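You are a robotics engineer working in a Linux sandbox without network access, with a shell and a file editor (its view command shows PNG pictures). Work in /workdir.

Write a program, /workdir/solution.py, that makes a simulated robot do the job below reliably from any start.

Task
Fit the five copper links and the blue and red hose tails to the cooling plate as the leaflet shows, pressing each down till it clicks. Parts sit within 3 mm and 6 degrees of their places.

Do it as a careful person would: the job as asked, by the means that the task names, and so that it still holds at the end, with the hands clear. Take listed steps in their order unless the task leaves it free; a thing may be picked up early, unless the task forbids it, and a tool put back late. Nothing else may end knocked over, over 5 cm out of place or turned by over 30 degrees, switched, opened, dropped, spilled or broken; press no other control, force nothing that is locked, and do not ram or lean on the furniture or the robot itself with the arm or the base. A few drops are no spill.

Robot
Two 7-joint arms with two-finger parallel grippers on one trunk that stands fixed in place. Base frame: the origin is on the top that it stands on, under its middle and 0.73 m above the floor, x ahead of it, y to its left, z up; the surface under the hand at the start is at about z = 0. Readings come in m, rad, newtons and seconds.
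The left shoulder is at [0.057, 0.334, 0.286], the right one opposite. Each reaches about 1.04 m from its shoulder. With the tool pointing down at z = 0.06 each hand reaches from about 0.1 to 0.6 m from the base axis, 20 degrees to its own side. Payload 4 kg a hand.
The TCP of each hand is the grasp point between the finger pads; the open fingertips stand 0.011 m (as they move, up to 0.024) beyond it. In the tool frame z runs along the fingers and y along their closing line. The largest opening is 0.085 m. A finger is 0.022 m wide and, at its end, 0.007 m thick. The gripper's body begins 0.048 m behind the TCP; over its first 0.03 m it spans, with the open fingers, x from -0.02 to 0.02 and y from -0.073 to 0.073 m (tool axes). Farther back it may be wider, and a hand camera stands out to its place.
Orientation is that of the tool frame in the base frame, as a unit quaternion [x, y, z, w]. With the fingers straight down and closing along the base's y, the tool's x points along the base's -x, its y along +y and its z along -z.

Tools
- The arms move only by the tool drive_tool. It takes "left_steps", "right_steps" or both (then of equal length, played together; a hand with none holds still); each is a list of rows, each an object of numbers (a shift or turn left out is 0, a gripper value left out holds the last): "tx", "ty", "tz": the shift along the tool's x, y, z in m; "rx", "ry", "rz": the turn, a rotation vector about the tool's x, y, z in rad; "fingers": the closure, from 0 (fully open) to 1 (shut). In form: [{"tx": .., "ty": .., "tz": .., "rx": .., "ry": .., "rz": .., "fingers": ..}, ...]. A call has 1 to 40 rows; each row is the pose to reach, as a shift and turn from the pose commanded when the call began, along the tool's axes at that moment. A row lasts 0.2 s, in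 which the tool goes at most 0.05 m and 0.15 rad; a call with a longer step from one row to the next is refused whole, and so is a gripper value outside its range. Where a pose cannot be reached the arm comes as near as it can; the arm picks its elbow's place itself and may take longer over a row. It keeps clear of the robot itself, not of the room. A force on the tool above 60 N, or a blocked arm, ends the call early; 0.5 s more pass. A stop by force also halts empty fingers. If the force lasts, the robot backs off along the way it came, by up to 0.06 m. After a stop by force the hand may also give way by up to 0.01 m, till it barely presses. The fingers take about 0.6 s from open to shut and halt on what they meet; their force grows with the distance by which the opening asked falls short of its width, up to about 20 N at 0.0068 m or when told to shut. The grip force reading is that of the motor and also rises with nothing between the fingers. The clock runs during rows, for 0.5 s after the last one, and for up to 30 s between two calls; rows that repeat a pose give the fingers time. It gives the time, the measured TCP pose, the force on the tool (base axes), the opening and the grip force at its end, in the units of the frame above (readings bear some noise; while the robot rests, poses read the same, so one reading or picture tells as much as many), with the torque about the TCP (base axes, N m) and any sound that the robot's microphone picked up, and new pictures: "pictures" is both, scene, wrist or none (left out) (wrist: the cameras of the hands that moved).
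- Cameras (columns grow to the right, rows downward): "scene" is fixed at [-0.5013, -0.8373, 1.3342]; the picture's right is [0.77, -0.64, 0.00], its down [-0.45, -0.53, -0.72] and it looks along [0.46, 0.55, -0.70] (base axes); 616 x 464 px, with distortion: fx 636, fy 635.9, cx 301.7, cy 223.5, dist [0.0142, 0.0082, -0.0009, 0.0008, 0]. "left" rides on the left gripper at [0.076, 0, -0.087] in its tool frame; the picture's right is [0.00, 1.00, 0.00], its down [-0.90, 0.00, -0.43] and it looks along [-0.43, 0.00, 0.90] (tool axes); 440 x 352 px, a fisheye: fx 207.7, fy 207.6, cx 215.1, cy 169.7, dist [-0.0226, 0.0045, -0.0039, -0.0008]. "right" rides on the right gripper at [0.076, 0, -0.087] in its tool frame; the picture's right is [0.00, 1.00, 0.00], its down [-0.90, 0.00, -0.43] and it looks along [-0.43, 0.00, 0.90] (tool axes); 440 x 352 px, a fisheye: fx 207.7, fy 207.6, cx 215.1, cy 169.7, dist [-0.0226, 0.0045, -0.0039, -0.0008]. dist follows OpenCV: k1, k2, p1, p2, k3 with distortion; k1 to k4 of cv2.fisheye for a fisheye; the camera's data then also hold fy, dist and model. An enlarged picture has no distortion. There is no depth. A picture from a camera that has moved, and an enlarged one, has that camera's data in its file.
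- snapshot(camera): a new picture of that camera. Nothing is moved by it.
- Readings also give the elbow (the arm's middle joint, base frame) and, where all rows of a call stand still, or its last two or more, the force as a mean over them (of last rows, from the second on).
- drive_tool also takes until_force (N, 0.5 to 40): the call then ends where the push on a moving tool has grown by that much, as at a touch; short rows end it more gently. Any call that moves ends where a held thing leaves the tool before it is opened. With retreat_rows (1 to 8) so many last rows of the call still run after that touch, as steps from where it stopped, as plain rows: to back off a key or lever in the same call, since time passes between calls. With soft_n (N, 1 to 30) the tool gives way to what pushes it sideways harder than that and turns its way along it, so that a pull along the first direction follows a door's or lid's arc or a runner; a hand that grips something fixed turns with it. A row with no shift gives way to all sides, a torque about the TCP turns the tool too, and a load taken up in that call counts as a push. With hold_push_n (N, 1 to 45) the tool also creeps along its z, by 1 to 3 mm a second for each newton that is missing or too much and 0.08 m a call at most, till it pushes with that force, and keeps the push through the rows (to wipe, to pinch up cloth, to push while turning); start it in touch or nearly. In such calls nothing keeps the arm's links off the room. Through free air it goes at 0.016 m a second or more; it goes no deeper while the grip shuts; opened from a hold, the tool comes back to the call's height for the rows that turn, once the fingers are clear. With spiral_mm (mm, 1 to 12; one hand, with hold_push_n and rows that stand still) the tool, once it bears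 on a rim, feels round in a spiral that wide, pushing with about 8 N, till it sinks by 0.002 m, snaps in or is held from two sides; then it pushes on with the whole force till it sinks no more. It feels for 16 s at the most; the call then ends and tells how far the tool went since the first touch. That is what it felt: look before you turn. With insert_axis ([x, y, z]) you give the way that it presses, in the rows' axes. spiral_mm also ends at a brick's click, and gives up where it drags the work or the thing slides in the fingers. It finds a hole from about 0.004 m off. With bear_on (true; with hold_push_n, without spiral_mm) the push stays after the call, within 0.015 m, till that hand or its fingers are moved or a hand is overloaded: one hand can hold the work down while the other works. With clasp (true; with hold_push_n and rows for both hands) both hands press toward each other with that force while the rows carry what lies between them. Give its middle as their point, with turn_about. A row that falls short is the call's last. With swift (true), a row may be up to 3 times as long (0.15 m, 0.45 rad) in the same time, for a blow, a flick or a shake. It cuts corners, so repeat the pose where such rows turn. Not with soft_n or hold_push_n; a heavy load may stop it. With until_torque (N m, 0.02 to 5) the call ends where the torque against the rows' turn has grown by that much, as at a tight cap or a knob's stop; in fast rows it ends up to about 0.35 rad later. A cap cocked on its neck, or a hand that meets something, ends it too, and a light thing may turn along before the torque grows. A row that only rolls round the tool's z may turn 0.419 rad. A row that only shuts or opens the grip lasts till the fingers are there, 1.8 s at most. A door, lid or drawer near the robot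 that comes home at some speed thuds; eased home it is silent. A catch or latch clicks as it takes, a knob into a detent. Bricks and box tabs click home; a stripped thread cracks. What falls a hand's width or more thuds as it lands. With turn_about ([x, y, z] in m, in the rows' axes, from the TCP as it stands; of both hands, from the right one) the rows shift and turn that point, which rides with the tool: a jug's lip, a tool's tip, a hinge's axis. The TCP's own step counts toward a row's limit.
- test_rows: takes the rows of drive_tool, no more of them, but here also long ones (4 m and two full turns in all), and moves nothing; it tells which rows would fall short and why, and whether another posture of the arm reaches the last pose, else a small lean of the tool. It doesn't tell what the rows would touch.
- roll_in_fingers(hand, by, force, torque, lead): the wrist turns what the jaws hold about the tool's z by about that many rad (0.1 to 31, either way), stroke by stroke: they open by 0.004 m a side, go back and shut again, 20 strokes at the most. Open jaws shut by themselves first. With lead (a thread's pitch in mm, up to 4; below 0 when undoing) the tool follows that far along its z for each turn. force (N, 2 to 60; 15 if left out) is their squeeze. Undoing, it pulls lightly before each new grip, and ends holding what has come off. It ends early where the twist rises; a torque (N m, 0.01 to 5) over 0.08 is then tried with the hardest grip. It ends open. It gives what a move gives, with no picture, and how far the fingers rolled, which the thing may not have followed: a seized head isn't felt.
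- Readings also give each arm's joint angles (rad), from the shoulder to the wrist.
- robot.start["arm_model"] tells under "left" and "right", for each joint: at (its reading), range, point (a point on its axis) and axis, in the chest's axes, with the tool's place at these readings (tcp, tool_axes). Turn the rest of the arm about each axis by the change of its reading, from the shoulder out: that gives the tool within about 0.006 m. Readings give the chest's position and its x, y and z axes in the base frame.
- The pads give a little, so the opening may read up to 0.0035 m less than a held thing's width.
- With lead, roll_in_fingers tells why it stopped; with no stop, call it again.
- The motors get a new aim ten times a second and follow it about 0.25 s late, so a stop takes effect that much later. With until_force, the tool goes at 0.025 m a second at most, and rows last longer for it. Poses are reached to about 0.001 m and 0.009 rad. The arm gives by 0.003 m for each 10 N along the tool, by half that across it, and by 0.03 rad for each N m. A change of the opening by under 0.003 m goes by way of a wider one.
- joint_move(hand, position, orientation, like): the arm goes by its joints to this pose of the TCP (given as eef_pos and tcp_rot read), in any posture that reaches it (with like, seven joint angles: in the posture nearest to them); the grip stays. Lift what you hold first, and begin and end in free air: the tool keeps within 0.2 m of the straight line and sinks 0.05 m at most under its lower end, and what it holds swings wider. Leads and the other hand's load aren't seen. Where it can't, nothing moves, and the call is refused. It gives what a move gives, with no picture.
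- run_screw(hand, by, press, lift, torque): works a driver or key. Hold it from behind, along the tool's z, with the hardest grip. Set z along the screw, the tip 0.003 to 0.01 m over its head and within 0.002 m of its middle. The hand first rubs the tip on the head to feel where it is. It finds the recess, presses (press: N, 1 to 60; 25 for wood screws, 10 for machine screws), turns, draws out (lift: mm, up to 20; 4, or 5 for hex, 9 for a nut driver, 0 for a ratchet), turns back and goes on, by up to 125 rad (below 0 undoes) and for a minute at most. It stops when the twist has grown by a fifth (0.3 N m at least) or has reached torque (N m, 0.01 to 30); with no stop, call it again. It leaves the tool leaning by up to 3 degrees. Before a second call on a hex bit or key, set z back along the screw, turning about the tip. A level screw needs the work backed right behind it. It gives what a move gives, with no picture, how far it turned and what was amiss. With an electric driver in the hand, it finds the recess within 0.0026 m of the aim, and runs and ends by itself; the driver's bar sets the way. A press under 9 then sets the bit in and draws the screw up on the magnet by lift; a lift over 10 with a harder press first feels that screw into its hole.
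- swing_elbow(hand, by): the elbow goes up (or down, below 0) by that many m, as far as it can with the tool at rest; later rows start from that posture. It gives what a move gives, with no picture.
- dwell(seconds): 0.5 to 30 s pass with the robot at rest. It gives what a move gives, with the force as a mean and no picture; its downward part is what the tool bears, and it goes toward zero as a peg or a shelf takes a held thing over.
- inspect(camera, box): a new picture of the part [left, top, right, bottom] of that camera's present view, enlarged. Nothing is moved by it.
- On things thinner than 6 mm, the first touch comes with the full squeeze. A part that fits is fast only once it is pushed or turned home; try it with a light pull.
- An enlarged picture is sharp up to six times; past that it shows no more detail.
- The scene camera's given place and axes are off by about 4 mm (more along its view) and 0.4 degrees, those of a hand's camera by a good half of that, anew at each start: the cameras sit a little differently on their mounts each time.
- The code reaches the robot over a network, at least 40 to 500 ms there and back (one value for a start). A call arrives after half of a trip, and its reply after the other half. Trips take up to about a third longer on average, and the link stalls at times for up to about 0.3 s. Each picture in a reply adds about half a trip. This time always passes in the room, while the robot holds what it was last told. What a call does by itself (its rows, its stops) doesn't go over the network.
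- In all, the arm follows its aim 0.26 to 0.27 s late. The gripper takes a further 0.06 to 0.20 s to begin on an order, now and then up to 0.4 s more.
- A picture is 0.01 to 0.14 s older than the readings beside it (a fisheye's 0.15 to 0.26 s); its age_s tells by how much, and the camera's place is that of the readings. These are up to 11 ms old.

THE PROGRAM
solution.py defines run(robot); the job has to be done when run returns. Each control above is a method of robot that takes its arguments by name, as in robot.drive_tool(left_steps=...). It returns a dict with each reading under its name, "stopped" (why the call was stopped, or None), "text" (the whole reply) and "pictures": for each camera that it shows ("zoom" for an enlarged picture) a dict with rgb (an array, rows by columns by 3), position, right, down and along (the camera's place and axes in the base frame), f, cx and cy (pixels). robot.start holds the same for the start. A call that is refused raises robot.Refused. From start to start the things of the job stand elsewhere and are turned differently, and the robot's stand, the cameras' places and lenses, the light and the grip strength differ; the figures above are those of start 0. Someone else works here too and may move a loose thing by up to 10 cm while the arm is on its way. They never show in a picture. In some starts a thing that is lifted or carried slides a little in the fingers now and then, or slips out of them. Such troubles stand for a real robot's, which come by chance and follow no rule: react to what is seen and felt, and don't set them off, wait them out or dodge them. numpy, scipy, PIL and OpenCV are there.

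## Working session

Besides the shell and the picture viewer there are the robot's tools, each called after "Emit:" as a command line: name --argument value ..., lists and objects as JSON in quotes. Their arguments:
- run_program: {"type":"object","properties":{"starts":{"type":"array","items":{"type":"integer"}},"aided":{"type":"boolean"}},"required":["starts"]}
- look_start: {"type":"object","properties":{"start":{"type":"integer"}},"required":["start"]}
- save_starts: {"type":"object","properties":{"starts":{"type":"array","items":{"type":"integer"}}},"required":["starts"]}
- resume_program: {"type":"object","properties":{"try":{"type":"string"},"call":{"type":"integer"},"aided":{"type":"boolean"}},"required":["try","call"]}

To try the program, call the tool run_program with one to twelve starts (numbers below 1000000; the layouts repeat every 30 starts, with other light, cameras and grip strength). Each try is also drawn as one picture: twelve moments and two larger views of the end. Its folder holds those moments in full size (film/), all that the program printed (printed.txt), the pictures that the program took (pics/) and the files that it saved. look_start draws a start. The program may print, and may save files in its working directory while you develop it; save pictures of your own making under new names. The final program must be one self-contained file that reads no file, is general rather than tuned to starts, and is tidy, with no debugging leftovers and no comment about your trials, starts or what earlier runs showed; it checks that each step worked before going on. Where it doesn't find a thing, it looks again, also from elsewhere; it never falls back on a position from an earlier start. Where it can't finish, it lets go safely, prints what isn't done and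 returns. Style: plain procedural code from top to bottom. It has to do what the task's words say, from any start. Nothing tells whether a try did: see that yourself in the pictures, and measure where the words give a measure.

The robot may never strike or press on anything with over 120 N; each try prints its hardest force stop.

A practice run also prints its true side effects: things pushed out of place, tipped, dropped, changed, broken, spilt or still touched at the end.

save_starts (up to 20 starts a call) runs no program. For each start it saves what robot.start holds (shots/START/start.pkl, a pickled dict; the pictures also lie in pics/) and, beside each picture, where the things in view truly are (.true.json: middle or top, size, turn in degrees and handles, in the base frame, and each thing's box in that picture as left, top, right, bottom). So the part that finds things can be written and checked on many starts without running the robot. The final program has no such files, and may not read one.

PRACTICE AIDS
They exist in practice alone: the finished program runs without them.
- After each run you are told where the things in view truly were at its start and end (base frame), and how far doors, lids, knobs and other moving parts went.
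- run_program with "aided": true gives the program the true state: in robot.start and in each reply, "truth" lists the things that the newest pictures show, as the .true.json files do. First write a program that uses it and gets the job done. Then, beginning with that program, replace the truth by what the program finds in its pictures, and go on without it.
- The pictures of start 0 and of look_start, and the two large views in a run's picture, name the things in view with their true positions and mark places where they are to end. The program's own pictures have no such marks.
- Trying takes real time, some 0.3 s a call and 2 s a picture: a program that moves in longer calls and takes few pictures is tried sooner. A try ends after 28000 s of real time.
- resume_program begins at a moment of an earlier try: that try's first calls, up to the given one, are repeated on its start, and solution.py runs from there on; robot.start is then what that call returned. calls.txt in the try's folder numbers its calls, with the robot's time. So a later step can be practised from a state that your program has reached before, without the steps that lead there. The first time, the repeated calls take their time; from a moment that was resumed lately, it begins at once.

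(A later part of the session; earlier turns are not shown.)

```bash
cd /workdir && cat src/a_head.py src/g_plan.py
```

```text
"""Fit five copper links and two hose tails to the cooling plate, in the leaflet's order.

The hand cameras find the plate and the parts. Poses come from fitting a drawn model of a
part to the colours in the pictures. A pose is a 4 x 4 matrix; lengths are in metres.
A part's frame has its origin under the sockets, z up the sockets and x along a link's bar.
"""
from functools import cache
from itertools import combinations, product
from operator import attrgetter
from types import SimpleNamespace

import cv2
import numpy as np
from numpy.linalg import inv, norm
from scipy import ndimage
from scipy.optimize import least_squares
from scipy.spatial.transform import Rotation

# The plate's frame lies on its face, with x away from the robot and y toward the blue mark.
PITCH = 0.046
ROW = 0.034
STUB_TOP = 0.0232
SEAT = 0.0057
FACE_HEIGHT = 0.0488
MARK_RADIUS = 0.017
TUBE = 0.0047
BAR = 0.0545
TAIL = 0.0525
BARB = 0.01
SOCKET = 0.0196
MARKS = {"blue": (ROW, 2.5 * PITCH, 0), "red": (ROW, -2.5 * PITCH, 0)}
STUBS = np.array([(x, (k - 2.5) * PITCH, 0) for x in (-ROW, ROW) for k in range(6)])
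LEAFLET_STEPS = [
    ("far left link", "link", ROW, PITCH),
    ("far right link", "link", ROW, -PITCH),
    ("blue hose tail", "blue", ROW, 2.5 * PITCH),
    ("red hose tail", "red", ROW, -2.5 * PITCH),
    ("near left link", "link", -ROW, 2 * PITCH),
    ("near middle link", "link", -ROW, 0),
    ("near right link", "link", -ROW, -2 * PITCH),
]

HANDS = ("left", "right")
SIDE = {"left": 1, "right": -1}
OTHER = {"left": "right", "right": "left"}
CRUISE = 0.21
CLEARANCE = 0.025
APPROACH = 0.06
MARGINS = (-0.0015, 0.0015, 0.003, 0.006, 0.01, 0.015)
MARGIN_COSTS = np.array([np.inf, 13, 6, 3, 1.2, 0.4, 0])
COLOUR = {"copper": 0, "brass": 1, "red": 2, "blue": 3}


# ---------------------------------------------------------------- geometry

def frame(at=(0, 0, 0), turn=(0, 0, 0)):
    pose = np.eye(4)
    pose[:3, :3] = Rotation.from_rotvec(turn).as_matrix()
    pose[:3, 3] = at
    return pose


def apply(pose, points):
    return np.asarray(points) @ pose[:3, :3].T + pose[:3, 3]


def rotvec(pose):
    return Rotation.from_matrix(pose[:3, :3]).as_rotvec()


def downward(at, heading, lean=(0, 0, 0)):
    """Tool pose with the fingers down and the camera toward the heading, then leant over."""
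    return frame(at, lean) @ frame(turn=(0, 0, heading)) @ frame(turn=(np.pi, 0, 0))


def heading_of(pose):
    return np.arctan2(pose[..., 1, 0] + pose[..., 0, 1], pose[..., 0, 0] - pose[..., 1, 1])


def tilt_of(pose):
    """Angle between a frame's z and straight up."""
    return np.arccos(np.clip(pose[..., 2, 2], -1, 1))


def middle_of(pose):
    return apply(pose, (0, 0, 0.03))


def raised(pose, height):
    return frame((0, 0, height)) @ pose


def backed(pose, distance):
    return pose @ frame((0, 0, -distance))


def ramp(value, zero, one):
    return np.clip((value - zero) / (one - zero), 0, 1)




# ---------------------------------------------------------------- choosing a grip and a place

def both_ways(*degrees):
    return np.radians(sorted({side * angle for angle in degrees for side in (-1, 1)}))


def pinches(kind):
    """The usual ways to close the pads on a bar, a barb or a socket.

    Each is a frame on the round piece's axis, turned like the tool, then how far the fingertips
    reach beyond it, the piece's width and a cost.
    """
    def pinch(point, roll, spin, pitch):
        return frame(point, (roll, 0, 0)) @ downward((0, 0, 0), spin) @ frame(turn=(0, pitch, 0))

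    pitches = both_ways(0, 15, 28, 42)
    if kind == "link":
        for roll, pitch, (depth, cost) in product(both_ways(0, 15, 28, 42, 57, 65, 80, 98, 115, 135), pitches,
                                                  ((0.02, 0), (0.009, 1.5), (0.0045, 3), (0.0025, 4))):
            yield pinch((0, 0, BAR), roll, 0, pitch), depth, 2 * TUBE, cost + 2 * abs(pitch) + 3 * min(abs(roll), 0.8)
    else:
        for pitch in pitches:
            for tips, cost in ((0.032, 0), (0.04 - 0.005 * abs(pitch), 2)):
                point = (0, 0, tips + 0.008 * np.tan(abs(pitch)))
                yield pinch(point, 0, np.pi / 2, pitch), 0, BARB, cost + 2 * abs(pitch)
        for pitch in both_ways(65, 80, 98, 115):
            depth = (0.006 - 0.011 * abs(np.cos(pitch))) / abs(np.sin(pitch))
            yield pinch((0, 0, 0.044), 0, np.pi / 2, pitch), depth, BARB, 3
    x, spins = (PITCH / 2, np.radians(np.arange(0, 360, 30))) if kind == "link" else (0, [np.pi / 2])
    for spin, pitch in product(spins, both_ways(0, 20, 40, 57, 65, 80, 98, 115, 135, 158, 179)):
        depths = [(0.01, 0.8)]
        if abs(np.sin(pitch)) > 0.8:
            depths += [((past - 0.011 * abs(np.cos(pitch))) / abs(np.sin(pitch)), 4 - 400 * past)
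                       for past in (0.0075, 0.0055)]
        for depth, cost in depths:
            yield pinch((x, 0, 0.0145), 0, spin, pitch), depth, SOCKET, cost + abs(np.cos(spin))


def chance_pinches(job, kind, pose):
    """Pinches drawn at random from about straight above, for a part in a tight spot.

    They close across a round piece, given by its middle and half its axis, or over the whole part.
    """
    if kind == "link":
        pieces = [((x, 0, 0.011), (0, 0, 0.004), SOCKET) for x in (-PITCH / 2, PITCH / 2)]
        pieces += [((0, 0, BAR), (0.008, 0, 0), 2 * TUBE), ((0, 0, 0.011), (1e-6, 0, 0), PITCH + SOCKET)]
    else:
        pieces = [((0, 0, 0.011), (0, 0, 0.004), SOCKET), ((0, 0, 0.043), (0, 0, 0.005), BARB),
                  ((0, 0, TAIL / 2), (0, 0, 1e-6), TAIL)]
    for middle, half, width in pieces * 1000:
        down = np.r_[job.random.normal(0, job.random.uniform(0.05, 0.5), 2), -1] @ pose[:3, :3]
        closing = job.random.choice((-1, 1)) * (np.array(half) if width > SOCKET else np.cross(half, down))
        across = np.cross(closing, down)
        pinch = frame(middle + job.random.uniform(-1, 1) * np.array(half))
        pinch[:3, :3] = np.transpose([axis / norm(axis) for axis in (across, closing, np.cross(across, closing))])
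        aside, depth = job.random.uniform((-0.008, 0.0025), (0.008, 0.009))
        yield pinch @ frame((aside, 0, 0)), depth, width, 5 - 400 * depth + 100 * abs(aside)


def make_grips(kind, pinches, rooms):
    """The grips in which the fingers touch nothing else of the part, grouped by their opening."""
    groups, points = {}, corners(SHAPES[kind])
    for pose, depth, width, cost in pinches:
        axis = pose[:3, 0] if width > SOCKET else (1, 0, 0) if width < BARB else (0, 0, 1)
        pivot = pose.copy()
        pivot[:3, :3] = np.c_[axis, pose[:3, 1], np.cross(axis, pose[:3, 1])]
        x, y, z = apply(inv(pose), points).T
        swept = (abs(x) < 0.013) & (z < depth + 0.002) & (abs(y) > width / 2 + 0.0005)
        beside = np.min(abs(y[swept]) - np.interp(depth - z[swept], (0, 0.015, 0.04), (0.008, 0.014, 0.021)), initial=1)
        slant = np.pi - tilt_of(pose)
        aims = ["lie"] + ["stand"] * int(slant < 1.2) + ["seat"] * int(slant < 0.55 and width < SOCKET)
        for room, extra in rooms:
            if beside > (width + room) / 2:
                groups.setdefault(width + room, []).append(SimpleNamespace(
                    pose=backed(pose, fingertip(width) - depth), pivot=pivot, width=width,
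                    opening=width + room, cost=cost + extra, aims=aims))
    return list(groups.values())


def slant_of(grip):
    """Angle between the fingers and the part's sockets."""
    return np.pi - tilt_of(grip.pose)


def spun(kind, pose):
    """The poses in which a part looks the same as in this one."""
    up = pose[2, :3] + 0.01 * pose[0, :3]
    angles = (0, np.pi) if kind == "link" else np.arctan2(-up[0], up[1]) + np.arange(24) * np.pi / 12
    return np.array([pose @ frame(turn=(0, 0, angle)) for angle in angles])


def surroundings(job, part):
    """Height maps of everything but this part, spread sideways by each of the margins."""
    heights = relief(placed(KIT_SHAPE, job.plate) + robot_shape(job) + known_shape(job, part))
    maps = []
    for margin in MARGINS:
        disc = cv2.getStructuringElement(cv2.MORPH_ELLIPSE, (2 * round(abs(margin) / MAP_STEP) + 1,) * 2)
        maps.append(cv2.dilate(heights, disc) if margin > 0 else cv2.erode(heights, disc) + margin)
    return np.dstack(maps)


def arm_costs(job, hand, tools):
    """How awkward each tool pose is for the arm; infinite if it is out of reach."""
    out, bearing, twist = wrist_of(job, hand, tools)
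    reach, lean = norm(out, axis=1), np.pi - tilt_of(tools)
    apart = norm((out + job.shoulder[hand] - job.shoulder[OTHER[hand]])[:, :2], axis=1)
    inward = -np.sum(tools[:, :2, 2] * out[:, :2], axis=1) / norm(out[:, :2], axis=1)
    bend = np.arcsin(np.clip(inward, -1, 1)) + np.interp(reach, (0.25, 0.5, 0.72), (0.3, 1, 1.5)) + out[:, 2] / reach
    costs = (2 * ramp(reach, 0.55, 0.72) + 2 * ramp(reach, 0.3, 0.25) + 4 * ramp(apart, 0.3, 0.19)
             + 0.1 * abs(twist) + 3 * ramp(abs(twist), 1.9, 2.8) + 3 * ramp(bend, 1.7, 2.2)
             + 0.5 * lean + 4 * ramp(lean, 0.5, 1.1) * ramp(SIDE[hand] * bearing, 0.3, 0.9))
    for failed in job.failures[hand]:
        costs += 4 * ramp(norm((tools - failed) * (1, 1, 1, 10), axis=(1, 2)), 1.2, 0.2)
    usable = (abs(reach - 0.487) < 0.233) & (out[:, 0] > -0.05) & (apart > 0.19)
    return np.where(usable & (abs(twist) < 2.8) & (lean < 1.2) & (bend < 2.2), costs, np.inf)


def pose_costs(job, hand, tools, grip, heights):
    """How awkward each tool pose is for the arm and how tight for the hand; infinite if impossible."""
    costs, tightness = arm_costs(job, hand, tools), np.zeros(len(tools))
    swept = hand_points(grip.width, grip.opening)
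    swept = np.vstack([swept, swept[::3] - (0, 0, APPROACH / 2), swept[::3] - (0, 0, APPROACH)])
    for points in (swept[swept[:, 2] > -0.03][::9], swept):
        usable = np.isfinite(costs + tightness)
        points = points @ tools[usable, :3, :3].transpose(0, 2, 1) + tools[usable, None, :3, 3]
        free = (points[..., 2:] - 0.001 > look_up(heights, MAP_CORNER, MAP_STEP, points)).all(1)
        tightness[usable] = MARGIN_COSTS[free.sum(1)]
    return costs + tightness


def free_spots(heights, near):
    """Open, level places to set a part down, with a cost each."""
    level = cv2.morphologyEx(heights, cv2.MORPH_GRADIENT, np.ones((3, 3), np.uint8)) < 0.001
    room = cv2.distanceTransform(level.astype(np.uint8), cv2.DIST_L2, 3) * MAP_STEP
    spots = box(np.arange(0.22, 0.43, 0.02), np.arange(-0.45, 0.46, 0.02), (0,))
    spots[:, 2] = look_up(heights, MAP_CORNER, MAP_STEP, spots)
    room = look_up(room, MAP_CORNER, MAP_STEP, spots)
    costs = 6 * ramp(room, 0.08, 0.04) + 4 * norm(spots - near, axis=1) + 2 * (spots[:, 2] < 0.006)
    costs[(room < 0.042) | (spots[:, 2] > 0.02)] = np.inf
    chosen = []
    while np.isfinite(costs.min()) and len(chosen) < 8:
        best = np.argmin(costs)
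        chosen.append((spots[best], costs[best]))
        costs[norm(spots - spots[best], axis=1) < 0.07] = np.inf
    return chosen


def resting(job, part, turns, heights):
    """Poses in which the part, turned in these ways, touches down at a free spot, and their costs."""
    poses, costs = [], []
    for turn, (spot, cost) in product(turns, free_spots(heights[..., 1], part.pose[:3, 3])):
        rest = frame(turn=turn) @ frame((0, 0, -0.03))
        rest = raised(rest, -apply(rest, corners(SHAPES[part.kind]))[:, 2].min())
        poses += [frame(spot, (0, 0, heading)) @ rest for heading in np.arange(12) * np.pi / 6]
        costs += [cost] * 12
    return np.reshape(poses, (-1, 4, 4)), np.array(costs)


def places_for(job, part, aim, seat, heights):
    """Poses that a part may be brought to, and their costs: on its seat, standing or lying.

    To lie, it is laid flat where it can be stood up afterwards, or else left to topple.
    """
    if aim == "seat":
        poses = spun(part.kind, seat)
        return poses, np.zeros(len(poses))
    if aim == "stand":
        return resting(job, part, [(0, 0, 0)], heights)
    tilt = 1.71 if part.kind == "link" else 1.6
    flat, costs = resting(job, part, [(tilt, 0, 0), (-tilt, 0, 0)], heights)
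    raisers = [grip for group in GRIPS[part.kind] for grip in group
               if 1.1 < slant_of(grip) < 1.2 and 0.9 < grip.cost < 1.1]
    costs += np.min([pose_costs(job, hand, flat @ frame(turn=(0, 0, spin)) @ grip.pose, grip, heights)
                     for hand in HANDS for spin in (0, np.pi) for grip in raisers], axis=0)
    propped, more = resting(job, part, [rotvec(part.pose)], heights)
    return np.vstack([flat, raised(propped, 0.006)]), np.r_[costs, more + 5]


def plan_for(job, part, aim, seat):
    """The cheapest way to take a part and bring it to the aim.

    A hose tail is best seated with its side toward the other hand, whose camera then sees any lean.
    """
    heights = surroundings(job, part)
    starts, plans = spun(part.kind, part.pose), []
    choices = [(group, starts) for group in GRIPS[part.kind]]
    if aim == "lie":
        groups = make_grips(part.kind, chance_pinches(job, part.kind, starts[0]), ((0.009, 1.5), (0.005, 3)))
        choices += [(group, starts[:1]) for group in groups]
    for hand, (group, starts) in product(HANDS, choices):
        grips = [grip for grip in group if aim in grip.aims]
        if grips:
            tools = starts[:, None] @ np.array([grip.pose for grip in grips])
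            costs = pose_costs(job, hand, tools.reshape(-1, 4, 4), grips[0], heights).reshape(len(starts), -1)
            plans += [SimpleNamespace(part=part, aim=aim, hand=hand, grip=grip, start=starts[np.argmin(column)],
                                      cost=grip.cost + column.min()) for grip, column in zip(grips, costs.T)]
    best = SimpleNamespace(cost=np.inf)
    places, costs = places_for(job, part, aim, seat, heights)
    for plan in sorted(plans, key=by_cost)[:200]:
        if plan.cost + costs.min(initial=np.inf) >= best.cost:
            break
        tools = np.vstack([plan.start[None], places]) @ plan.grip.pose
        headings = sum(wrist_of(job, plan.hand, tools)[1:])
        leave = costs + pose_costs(job, plan.hand, tools[1:], plan.grip, heights) + 0.2 * abs(headings[1:] - headings[0])
        if aim == "seat" and part.kind != "link":
            leave += 2.5 * ramp(-SIDE[plan.hand] * np.sin(headings[1:]), 0.1, 0.9)
        plan.place, plan.cost = places[np.argmin(leave)], plan.cost + leave.min()
        best = min(best, plan, key=by_cost)
    return best


def best_plan(job, kind, seat):
    """The next move toward seating a part of this kind, or None.

    Loose parts on the plate go first. A part that cannot go straight to its seat is stood up in
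    the open; one that cannot be stood up is laid in the open; failing that, a neighbour makes way.
    """
    own = [part for part in job.loose if part.kind == kind]
    on_plate = [part for part in job.loose
                if np.all(abs(apply(inv(job.plate), middle_of(part.pose))[:2]) < (0.07, 0.155))]
    near = [part for part in job.loose if any(0 < norm((part.pose - other.pose)[:3, 3]) < 0.1 for other in own)]
    plans = [SimpleNamespace(cost=np.inf)]
    for parts, limit in ((on_plate, 25), (own, 12), (near, 12)):
        for aim, most in (("seat", 11), ("stand", 11), ("lie", limit)):
            plans += [plan_for(job, part, aim, seat) for part in parts if aim != "seat" or part.kind == kind]
            best = min(plans, key=by_cost)
            if best.cost < most:
                return best
    return best if best.cost < 30 else None


by_cost = attrgetter("cost")
GRIPS = {kind: make_grips(kind, pinches(kind), ((0.02, 0), (0.009, 1.5))) for kind in SHAPES}
```

```bash
cd /workdir && cat src/h_job.py
```

```text
# ---------------------------------------------------------------- the job

def holds(job, hand):
    return job.state[hand + "_grip_width"] > 0.005


def let_go(job, hand, grip):
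    set_fingers(job, hand, max(grip.opening, job.state[hand + "_grip_width"] + 0.008))
    move(job, hand, [backed(tool_pose(job, hand), APPROACH)])


def get_ready(job, plan):
    """Bring the open hand before the part, if the arm can follow the whole plan."""
    hand, grip = plan.hand, plan.grip
    grasp, release = plan.start @ grip.pose, plan.place @ grip.pose
    ready = backed(grasp, APPROACH)
    stops = [cruising(ready), ready, grasp, raised(grasp, 0.06), raised(release, 0.06), release]
    care = {"until_force": 6} if plan.cost > 6 else {}
    park(job, OTHER[hand], [grasp, release])
    swung = swing(job, hand, stops[0])
    if within_reach(job, hand, stops, grip.opening):
        if (swung or move(job, hand, stops[:1])) and move(job, hand, [ready], grip.opening, **care):
            return True
    elif within_reach(job, hand, stops[:4], grip.opening):
        grasp = release
    job.failures[hand].append(grasp)
    return False


def take(job, plan):
    """Check from close by that the part is where it was seen, and grip it; true if it is held."""
    hand, grip, part = plan.hand, plan.grip, plan.part
    view = close_view(job, hand, middle_of(part.pose))
    pose, match = fit_part(job, part.kind, plan.start, [view], known_shape(job, part), trust=0.1)
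    dev_fit(job, "before", part.kind, plan.start, pose, match, [view])  # dev
    shift = norm(middle_of(pose) - middle_of(plan.start))
    if shift < np.interp(match[0], (0.5, 0.8, 0.9), (0, 0.003, 0.012)):
        part.pose = plumbed(pose)
        grasp = part.pose @ grip.pose
        if move(job, hand, [backed(grasp, APPROACH - 0.01)]):
            creep(job, hand, grasp, 5)
        if norm((tool_pose(job, hand) - grasp)[:3, 3]) < 0.004:
            set_fingers(job, hand, 0)
            if abs(job.state[hand + "_grip_width"] - grip.width) < 0.005:
                return True
        let_go(job, hand, grip)
    job.failures[hand].append(plan.start @ grip.pose)
    return False


def carry(job, hand, part, grip, place):
    """Take the held part to above a place, no higher than it must go to clear what lies between."""
    here, heights = tool_pose(job, hand), surroundings(job, part)
    way = [here] + route(job, hand, [here, place @ grip.pose], pace=0.6)
    load, fingers = apply(inv(grip.pose), corners(SHAPES[part.kind])), hand_points(grip.width, grip.opening)
    room = np.array([min(height_over(heights[..., -1], apply(pose, load)).min(),
                         height_over(heights[..., 2], apply(pose, fingers)).min()) for pose in way])
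    apart = abs(np.arange(len(way)) - np.arange(len(way))[:, None])
    lifts = np.max(CLEARANCE - room - 0.015 * np.maximum(apart - 2, 0), axis=1, initial=0)
    way = [raised(pose, lift) for pose, lift in zip(way, lifts)]
    drive(job, hand, route(job, hand, [here, way[0]], pace=0.6) + way[1:] + way[-1:] * 3, batch=10)


def grip_as_seen(job, hand, part, grip):
    """The grip with the part where both cameras see it in the fingers, or None."""
    tool = tool_pose(job, hand)
    guess = tool @ inv(grip.pose)
    fingers = [points for points, _ in finger_shape(grip.width)]
    shade = placed([(np.vstack(fingers[k:k + 2]), None) for k in (0, 2, 4) if grip.width < 0.015], tool)
    views = [close_view(job, side, middle_of(guess)) for side in (hand, OTHER[hand])]
    for view in views:
        dim = (view["rgb"].max(2) < 100) & (view["colours"][..., COLOUR["copper" if part.kind == "link" else "brass"]] < 0.6)
        view["clear"] *= ~(outline(job, view, shade, 0) & dim)
    trust = np.array([0.02, 5, 0.02, 0.05, 0.05 if part.kind == "link" else 0.2, 5])
    best, best_match = None, 1.15
    for turn in 0.45 * np.array([(0, 0, 0), (0, 1, 0), (0, -1, 0), (1, 0, 0), (-1, 0, 0), (0, 2, 0), (0, -2, 0)]):
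        start = guess @ grip.pivot @ frame(turn=turn) @ inv(grip.pivot)
        pose, match = fit_part(job, part.kind, start, views, known_shape(job, part), (5, 3, 1.5, 0.7), trust, grip.pivot)
        if match.sum() > best_match:
            best, best_match = SimpleNamespace(**dict(vars(grip), pose=inv(pose) @ tool)), match.sum() + 0.12
            dev_fit(job, "held", part.kind, guess, pose, match, views)  # dev
        if best_match > 1.9:
            break
    if best is None: dev_fit(job, "heldbad", part.kind, guess, guess, match, views)  # dev
    return best


def press(job, hand, grip, seat):
    """Press the held part down its stubs; true if it went home and withstands a light pull."""
    drive(job, hand, [tool_pose(job, hand)] * 5, hold_push_n=10, spiral_mm=4, insert_axis=(-grip.pose[2, :3]).tolist())
    clicked = "snap" in str(job.state.get("heard"))
    dev_seat(job, hand, grip, seat)  # dev
    if not clicked and holds(job, hand):
        creep(job, hand, raised(tool_pose(job, hand), -0.006), 10, step=0.001)
        clicked = "snap" in str(job.state.get("heard"))
    down = clicked or (tool_pose(job, hand) @ inv(grip.pose) - seat)[2, 3] < 0.002
    free = creep(job, hand, raised(tool_pose(job, hand), 0.006), 4 if clicked else 9, step=0.001)
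    return down and not free and holds(job, hand)


def insert(job, hand, grip, seat):
    """Lower the held part onto its stubs and press it home; true if it sits fast."""
    above = raised(seat @ grip.pose, STUB_TOP - SEAT + 0.002)
    if not (move(job, hand, [raised(above, 0.012)]) and holds(job, hand)):
        return False
    creep(job, hand, above, 4, step=0.003)
    return holds(job, hand) and press(job, hand, grip, seat)


def set_down(job, hand, part, grip, place):
    """Bring the part to a place and lower it till it rests."""
    carry(job, hand, part, grip, place)
    if holds(job, hand):
        creep(job, hand, raised(place, 0.008) @ grip.pose, 2.5, step=0.004)
        if not job.state["stopped"]:
            creep(job, hand, raised(place, -0.02) @ grip.pose, 2.5, step=0.0014)
    part.pose = plumbed(tool_pose(job, hand) @ inv(grip.pose))


def put_aside(job, plan, grip):
    """Set the held part down in the open, in whatever way its grip allows, or else where it was."""
    hand, part = plan.hand, plan.part
    part.pose, heights = tool_pose(job, hand) @ inv(grip.pose), surroundings(job, part)
    for aim in ("stand", "lie"):
        places, costs = places_for(job, part, aim, None, heights)
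        costs = costs + pose_costs(job, hand, places @ grip.pose, grip, heights)
        if costs.min(initial=np.inf) < 15:
            return set_down(job, hand, part, grip, places[np.argmin(costs)])
    return set_down(job, hand, part, grip, plan.start)


def bring(job, plan):
    """Bring the held part to its planned place, or else aside; true if it ends seated."""
    hand, grip, part = plan.hand, plan.grip, plan.part
    if plan.aim == "seat" and np.any(norm((spun(part.kind, part.pose) - plan.place) * (1, 1, 1, 100), axis=(1, 2)) < 0.4):
        if press(job, hand, grip, plan.place):
            return True
    for _ in range(4):
        carry(job, hand, part, grip, plan.place)
        if not holds(job, hand):
            return False
        if plan.aim == "seat":
            park(job, OTHER[hand])
        grip = grip_as_seen(job, hand, part, grip) or grip
        cost = pose_costs(job, hand, np.array([plan.place @ grip.pose]), grip, surroundings(job, part))
        if not np.isfinite(cost[0]) or (plan.aim == "seat" and slant_of(grip) > 0.8):
            break
        if plan.aim != "seat":
            set_down(job, hand, part, grip, plan.place)
            return False
        if insert(job, hand, grip, plan.place):
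            return True
        if not holds(job, hand):
            return False
    put_aside(job, plan, grip)
    return False


def fit_step(job, kind, seat):
    """Get a part of this kind onto its seat; true if one went home."""
    vain_surveys = 0
    for _ in range(40):
        plan = best_plan(job, kind, seat)
        dev_plan(job, plan)  # dev
        if plan is None:
            vain_surveys += 1
            if vain_surveys > 3:
                break
            job.failures = {hand: [] for hand in HANDS}
        elif not get_ready(job, plan):
            continue
        elif take(job, plan):
            seated = bring(job, plan)
            kept = holds(job, plan.hand)
            let_go(job, plan.hand, plan.grip)
            dev_note("seated" if seated else "set down" if kept else "lost")  # dev
            if seated:
                plan.part.pose = plan.place
                job.loose = [part for part in job.loose if part is not plan.part]
                job.fitted.append(plan.part)
                return True
            if kept:
                continue
        survey(job)
    return False


def run(robot):
    robot = DevRobot(robot)  # dev
    job = SimpleNamespace(robot=robot, state=robot.start, random=np.random.default_rng(0), gain=None,
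                          plate=frame((0.3, 0, FACE_HEIGHT)), calibrated=False, loose=[], fitted=[],
                          correction={hand: np.eye(4) for hand in HANDS}, failures={hand: [] for hand in HANDS})
    job.tried = []  # dev
    job.shoulder = {hand: np.add(robot.start["chest position"], robot.start["arm_model"][hand]["point"][1])
                    for hand in HANDS}
    job.mount = {hand: inv(tool_pose(job, hand)) @ given_pose(robot.start["pictures"][hand]) for hand in HANDS}
    for _ in range(4):
        if not job.calibrated:
            survey(job)
    for name, kind, x, y in LEAFLET_STEPS:
        if not (job.calibrated and fit_step(job, kind, job.plate @ frame((x, y, SEAT), (0, 0, np.pi / 2)))):
            break
    for hand in HANDS:
        park(job, hand)
    left_out = [step[0] for step in LEAFLET_STEPS[len(job.fitted):]]
    print("Not done: " + ", ".join(left_out) if left_out else "All seven parts are home.")
```

```bash
cd /workdir && cat src/f_move.py src/e_find.py
```

```text
# ---------------------------------------------------------------- moving the arms

def tool_pose(job, hand):
    return frame(job.state[hand + "_eef_pos"], Rotation.from_quat(job.state[hand + "_tcp_rot"]).as_rotvec())


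def wrist_of(job, hand, pose):
    """The wrist's place from the shoulder, its bearing, and the hand's twist from that bearing."""
    out = pose[..., :3, 3] - 0.31 * pose[..., :3, 2] - job.shoulder[hand]
    bearing = np.arctan2(out[..., 1], out[..., 0])
    return out, bearing, (heading_of(pose) - bearing + np.pi) % (2 * np.pi) - np.pi


def off_shoulder(job, hand, pose):
    """The pose, shifted outward if the wrist would come too near to the shoulder."""
    out = wrist_of(job, hand, pose)[0]
    least = np.sqrt(max(0.252 ** 2 - out[2] ** 2, 0.16 ** 2))
    return frame(out * (1, 1, 0) * max(least / norm(out[:2]) - 1, 0)) @ pose


def route(job, hand, stops, pace=1.0):
    """Poses along the stops, turning the hand the way round that its last joint allows."""
    poses = []
    for pair in zip(stops, stops[1:]):
        headings = [sum(wrist_of(job, hand, pose)[1:]) for pose in pair]
        first, last = (np.r_[pose[:3, 3], heading, rotvec(pose @ inv(downward((0, 0, 0), heading)))]
                       for pose, heading in zip(pair, headings))
        way = last - first
        count = max(norm(way[:3]) / 0.036, (abs(way[3]) + norm(way[4:])) / 0.135) / pace
        speeds = np.ones(int(count) + 1) if pace > 1 else np.r_[0.4, np.ones(int(count)), 0.6, 0.25]
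        for share in np.cumsum(speeds) / speeds.sum():
            at = first + share * way
            poses.append(off_shoulder(job, hand, downward(at[:3], at[3], at[4:])))
    return poses


def rows_for(start, poses, opening=None):
    """Rows for the poses, with turns that run on past half a turn."""
    rows, last = [], np.zeros(3)
    for step in inv(start) @ np.array(poses):
        turn = rotvec(step)
        last = min(turn, turn * (1 - 2 * np.pi / (norm(turn) + 1e-9)), key=lambda turn: norm(turn - last))
        rows.append(dict(zip(("tx", "ty", "tz", "rx", "ry", "rz"), map(float, [*step[:3, 3], *last]))))
    return rows if opening is None else [dict(row, fingers=1 - opening / 0.085) for row in rows]


def drive(job, hand, poses, opening=None, batch=22, **options):
    """Play the poses, and lift the elbow between batches if it sags; true if nothing stopped the arm."""
    start = tool_pose(job, hand)
    for k in range(0, len(poses), batch):
        _, out, up = job.state[hand + "_elbow"]
        try:
            if k and abs(out) > 0.54 and up < 0.6:
                job.robot.swing_elbow(hand=hand, by=0.2)
            job.state = job.robot.drive_tool(**{hand + "_steps": rows_for(start, poses[k:k + batch], opening)}, **options)
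        except job.robot.Refused:
            return False
        if job.state["stopped"]:
            return False
        start = poses[k:k + batch][-1]
    return True


def move(job, hand, stops, opening=None, **options):
    """Go through the stops and come to rest; true if the last one was reached."""
    poses = route(job, hand, [tool_pose(job, hand)] + stops)
    done = drive(job, hand, poses + poses[-1:] * 3, opening, **options)
    return done and norm((tool_pose(job, hand) - poses[-1])[:3, 3]) < 0.006


def creep(job, hand, goal, force, step=0.005):
    """Go slowly to a pose close by; true if it got there without meeting the force."""
    start = tool_pose(job, hand)
    way = inv(start) @ goal
    count = int(max(norm(way[:3, 3]) / step, norm(rotvec(way)) / 0.03)) + 1
    poses = [start @ frame(share * way[:3, 3], share * rotvec(way)) for share in np.arange(1, count + 1) / count]
    return drive(job, hand, poses + [goal], until_force=force)


def set_fingers(job, hand, opening):
    drive(job, hand, [tool_pose(job, hand)] * 3, opening)


def cruising(pose):
    return raised(pose, max(CRUISE - pose[2, 3], 0))


def by_joints(job, hand, goal):
    """Go by the joints to a pose, with the elbow up; true if the arm got there."""
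    _, bearing, twist = wrist_of(job, hand, goal)
    like = [-SIDE[hand] * bearing, 0.2, 0, 1.9, 0, 1, -SIDE[hand] * twist]
    try:
        job.state = job.robot.joint_move(hand=hand, position=goal[:3, 3].tolist(), like=list(map(float, like)),
                                         orientation=Rotation.from_matrix(goal[:3, :3]).as_quat().tolist())
    except job.robot.Refused:
        return False
    return not job.state["stopped"]


def swing(job, hand, goal):
    """Rise, then swing to a pose in free air; true if the arm got there.

    A high or twisted arm first sorts itself out before its shoulder, well clear of the shelf.
    """
    here = tool_pose(job, hand)
    if here[2, 3] < CRUISE - 0.02:
        move(job, hand, [cruising(here)])
    if here[2, 3] > 0.27 or abs(job.state[hand + "_joint angles"][2]) > 1.3:
        home = downward((*job.shoulder[hand][:2] + (0.24, 0), CRUISE), wrist_of(job, hand, here)[2])
        move(job, hand, [home])
        by_joints(job, hand, home)
    return by_joints(job, hand, off_shoulder(job, hand, goal))


def park(job, hand, clear_of=()):
    """Put a hand beside the work, where its camera sees the plate, clear of the other hand's poses."""
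    side = SIDE[hand]
    taken = [side * backed(pose, back)[1, 3] + 0.28 for pose in clear_of for back in (0, 0.3)]
    place = np.array([job.plate[0, 3] + 0.06, side * min(max([side * job.plate[1, 3] + 0.37] + taken), 0.6), 0.26])
    goal = downward(place, 0, (-0.6 * side, 0, 0))
    if norm(tool_pose(job, hand)[:3, 3] - place) > 0.02 and not swing(job, hand, goal):
        move(job, hand, [cruising(tool_pose(job, hand)), goal])


def within_reach(job, hand, stops, opening):
    here = tool_pose(job, hand)
    rows = rows_for(here, route(job, hand, [here] + stops, pace=4), opening)
    try:
        text = job.robot.test_rows(**{hand + "_steps": rows})["text"]
    except job.robot.Refused:
        return False
    return "fall short" not in text


# ---------------------------------------------------------------- looking

def close_view(job, hand, point, radius=0.06):
    """An enlarged picture round a point, with its colours and without the fingers."""
    wide = job.robot.start["pictures"][hand]
    pose = tool_pose(job, hand) @ job.mount[hand]
    size = np.array(wide["rgb"].shape[1::-1])
    half = np.clip(radius / norm(point - pose[:3, 3]) * wide["f"], 37, 150)
    pixel = np.clip(project(wide, pose, point), half, size - half)
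    area = [int(value) for value in (*(pixel - half), *(pixel + half))]
    view = dict(job.robot.inspect(camera=hand, box=area)["pictures"]["zoom"], hand=hand)
    view["colours"] = colours(job, view)
    fingers = [piece for side in HANDS
               for piece in placed(finger_shape(job.state[side + "_grip_width"])[:6], tool_pose(job, side))]
    view["clear"] = (~outline(job, view, fingers, 0)).astype(np.float32)
    return view


def tour(job, hand, poses):
    """Visit the poses with the open hand, and pause at each."""
    park(job, OTHER[hand], poses)
    swing(job, hand, cruising(poses[0]))
    for pose in poses:
        move(job, hand, [pose], 0.085)
        yield


def wide_views(job, hand):
    """Wide pictures of a hand's half of the table, from other places each time."""
    places = np.array([(0.33, 0.47), (0.22, 0.37), (0.21, 0.09), (0.41, 0.05), (0.3, 0.2), (0.41, 0.31)])
    shifts = job.random.uniform(-1, 1, (6, 3)) * (0.03, 0.06, 0.7) * (job.gain is not None)
    poses = [downward((*(place * (1, SIDE[hand]) + shift[:2]), 0.23), shift[2]) for place, shift in zip(places, shifts)]
    return [dict(job.robot.snapshot(camera=hand)["pictures"][hand], hand=hand) for _ in tour(job, hand, poses)]


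def spot_views(job, point):
    """Enlarged pictures of a spot from four places round it."""
    hand = "left" if point[1] > job.plate[1, 3] else "right"
    places = point[:2] + np.array([(0, 0.13), (-0.16, 0), (0, -0.13), (0.04, 0)]) * (1, SIDE[hand])
    places = np.clip(places + job.random.uniform(-0.02, 0.02, (4, 2)), (0.15, -0.58), (0.42, 0.58))
    poses = [downward((*place, 0.2), 0) for place in places]
    return [close_view(job, hand, point, 0.09) for _ in tour(job, hand, poses)]


def plate_views(job, hand):
    """Enlarged pictures of the plate from three sides and from the hand's parking place."""
    middle = job.plate[:3, 3]
    poses = [downward(middle + (-0.01, 0, height), SIDE[hand] * heading)
             for height, heading in [(0.2, 1.4), (0.16, 0), (0.155, -1.57)]]
    views = [close_view(job, hand, middle, 0.14) for _ in tour(job, hand, poses)]
    park(job, hand)
    job.state = job.robot.dwell(seconds=0.6)
    return views + [close_view(job, hand, middle, 0.1)]


def survey(job):
    """Look over the whole table; find the plate if it is not yet known, and the loose parts."""
    views = [view for hand in HANDS for view in wide_views(job, hand)]
    job.gain = job.gain or {hand: white_balance([view for view in views if view["hand"] == hand]) for hand in HANDS}
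    for view in views:
        prepare_wide(job, view)
    plate = None if job.calibrated else find_plate(job, views)
    if plate is not None:
        job.plate = plate
        job.calibrated = calibrate(job, [view for hand in HANDS[::-1] for view in plate_views(job, hand)])
    job.loose = []
    doubts = find_parts(job, views) if job.calibrated else []
    dev_survey(job, views, 'survey')  # dev
    for doubt in doubts:
        if missing(job, doubt.kind):
            views = spot_views(job, middle_of(doubt.pose))
            find_closely(job, views, doubt.kind, middle_of(doubt.pose))
            dev_survey(job, views, 'spot', kind=doubt.kind, point=middle_of(doubt.pose))  # dev


# ---------------------------------------------------------------- finding the loose parts

def parts_shape(parts):
    return [piece for part in parts for piece in placed(SHAPES[part.kind], part.pose)]


def known_shape(job, but=None):
    """The plate's marks and stubs, the fitted parts and the loose ones found so far."""
    return placed(PLATE_SHAPE, job.plate) + parts_shape(part for part in job.fitted + job.loose if part is not but)


def probes(kind):
    """Groups of points in a part, each with the colour that should be seen there."""
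    brass = np.vstack([ring((0, 0, 0.025), 0.005, count=6), ring((0, 0, 0.001), 0.006, count=3)])
    if kind != "link":
        return [(ring((0, 0, 0.011), 0.007, count=6), kind), (brass, "brass"),
                (box((0,), (0,), (0.034, 0.04, 0.046)), "brass")]
    tube = np.array([(0.005, 0, BAR), (0.013, 0, BAR), (0.02, 0, 0.051), (0.023, 0, 0.044), (0.023, 0, 0.037)])
    return [(points * (side, 1, 1), colour) for side in (-1, 1)
            for points, colour in ((tube, "copper"), (brass + (PITCH / 2, 0, 0), "brass"))]


def search_part(job, cloud, ground, kind, anchor, tilts):
    """Rough pose of a part that has its own colour at the anchor, by a narrowing random search."""
    groups, random, pivot = probes(kind), job.random, np.array([0, 0, 0.03])
    balls = box((-PITCH / 2, PITCH / 2) if kind == "link" else (0,), (0,), (0.01, 0.048))
    radii = np.where(balls[:, 2] < 0.02, 0.01, 0.005)

    def score(places, turns):
        def spread(points):
            return np.einsum("nij,kj->nki", turns.as_matrix(), points - pivot) + places[:, None]
        found = [look_up(cloud[COLOUR[colour]], anchor - 0.06, 0.003, spread(points)).mean(1)
                 for points, colour in groups]
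        gap = np.min(height_over(ground, spread(balls)) - radii, axis=1)
        return np.exp(np.log(np.array(found) + 0.03).mean(0)) / (1 + (gap / 0.015) ** 2)

    count = 2000
    angles = random.uniform((0, tilts[0], 0), (2 * np.pi, tilts[1], 2 * np.pi), (count, 3))
    turns = Rotation.from_euler("ZXZ", np.maximum(angles, 0))
    places = anchor - turns.apply(random.choice(groups[0][0], count) - pivot)
    for noise in (1, 0.8, 0.6, 0.4, 0.3, 0.2):
        best = np.tile(np.argsort(-score(places, turns))[:50], 20)
        places = places[best] + random.normal(0, 0.004 * noise, (len(best), 3))
        turns = Rotation.from_rotvec(random.normal(0, 0.15 * noise, (len(best), 3))) * turns[best]
    best = np.argmax(score(places, turns))
    return frame(places[best], turns[best].as_rotvec()) @ frame(-pivot)


def plumbed(pose):
    """The pose made upright if it nearly is."""
    if tilt_of(pose) > 0.16:
        return pose
    spin = np.arctan2(pose[1, 0] - pose[0, 1], pose[0, 0] + pose[1, 1])
    return frame(middle_of(pose) - (0, 0, 0.03), (0, 0, spin))


def cut_out(job, view, point):
    """The part of a view round a point, brought to a common scale."""
    gain = 1.6 / pixels_per_mm(view, point)
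    shift = 80 - gain * project(view, camera_pose(job, view), point)
    cut = {name: cv2.warpAffine(view[name], np.c_[gain * np.eye(2), shift], (160, 160))
           for name in ("colours", "clear")}
    return dict(view, **cut, f=gain * view["f"], fy=gain * view.get("fy", view["f"]),
                cx=gain * view["cx"] + shift[0], cy=gain * view["cy"] + shift[1])


def unexplained(job, views):
    """The views with the known things left out."""
    return [dict(view, clear=view["clear"] * ~outline(job, view, known_shape(job), 1.5)) for view in views]


def ground_map(job):
    return relief(placed(KIT_SHAPE[:4], job.plate) + known_shape(job))


def anchors(job, views, kind, corner, size):
    """Points in a region that have a kind's own colour and brass close by, the likeliest first."""
    points, cloud = colour_cloud(job, unexplained(job, views), corner, size, 0.006)
    promise = ndimage.gaussian_filter(cloud[COLOUR[probes(kind)[0][1]]], 0.7)
    promise *= ndimage.maximum_filter(cloud[COLOUR["brass"]], 11)
    promise *= abs(height_over(ground_map(job), points) - 0.02) < 0.05
    peaks = (promise == ndimage.maximum_filter(promise, 5)) & (promise > 0.01)
    return points[peaks][np.argsort(-promise[peaks])]


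def identify(job, views, kind, anchor, bands):
    """The part that best explains the colour at an anchor, tried in bands of tilt, with its match."""
    best = SimpleNamespace(kind=kind, pose=frame(anchor - (0, 0, 0.03)), match=0)
    views = [view for view in views
             if sample(view["clear"], project(view, camera_pose(job, view), [[anchor]])).item() > 0.5]
    views = sorted(views, key=lambda view: norm(anchor - view["position"]))[:4]
    if len(views) < 2:
        return best
    cloud = colour_cloud(job, unexplained(job, views), anchor - 0.06, (41, 41, 41), 0.003)[1]
    if cloud[COLOUR[probes(kind)[0][1]], 20, 20, 20] < 0.04:
        return best
    ground, others = ground_map(job), known_shape(job)
    for tilts in bands:
        pose = search_part(job, cloud, ground, kind, anchor, tilts)
        cuts = [cut_out(job, view, middle_of(pose)) for view in views]
        pose, match = fit_part(job, kind, pose, cuts, others, blurs=(3, 2))
        apart = all(norm(middle_of(pose) - middle_of(part.pose)) > 0.012 for part in job.fitted + job.loose)
        if apart and np.median(match) > best.match:
            best.pose, best.match = plumbed(pose), np.median(match)
        if best.match > 0.88:
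            break
    job.tried.append(best)  # dev
    return best


def missing(job, kind):
    """Whether fewer parts of a kind are known than the leaflet calls for."""
    known = [part.kind for part in job.fitted + job.loose]
    return known.count(kind) < [step[1] for step in LEAFLET_STEPS].count(kind)


def find_parts(job, views):
    """Note the loose parts that the wide views show clearly; returns the doubtful sightings."""
    doubts = []
    for kind in SHAPES:
        for anchor in anchors(job, views, kind, (0, -0.66, 0.002), (105, 220, 22)) if missing(job, kind) else []:
            if not missing(job, kind) or sum(doubt.kind == kind for doubt in doubts) > 7:
                break
            part = identify(job, views, kind, anchor, [(-1.2, 1.9), (1, np.pi)])
            if part.match > 0.85:
                job.loose.append(part)
            elif part.match and all(norm((part.pose - doubt.pose)[:3, 3]) > 0.03 for doubt in doubts):
                doubts.append(part)
    return sorted(doubts, key=lambda part: -part.match)


def find_closely(job, views, kind, point):
    """Note a part of this kind if close views of a spot show one."""
    bands = [(-0.5, 0.8), (0.8, 1.4), (1.4, 1.9), (1.9, 2.5), (2.5, np.pi)]
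    corner = (point[0] - 0.06, point[1] - 0.06, 0.002)
    parts = [identify(job, views, kind, anchor, bands) for anchor in anchors(job, views, kind, corner, (21, 21, 24))[:2]]
    job.loose += sorted([part for part in parts if part.match > 0.72], key=lambda part: -part.match)[:1]
```

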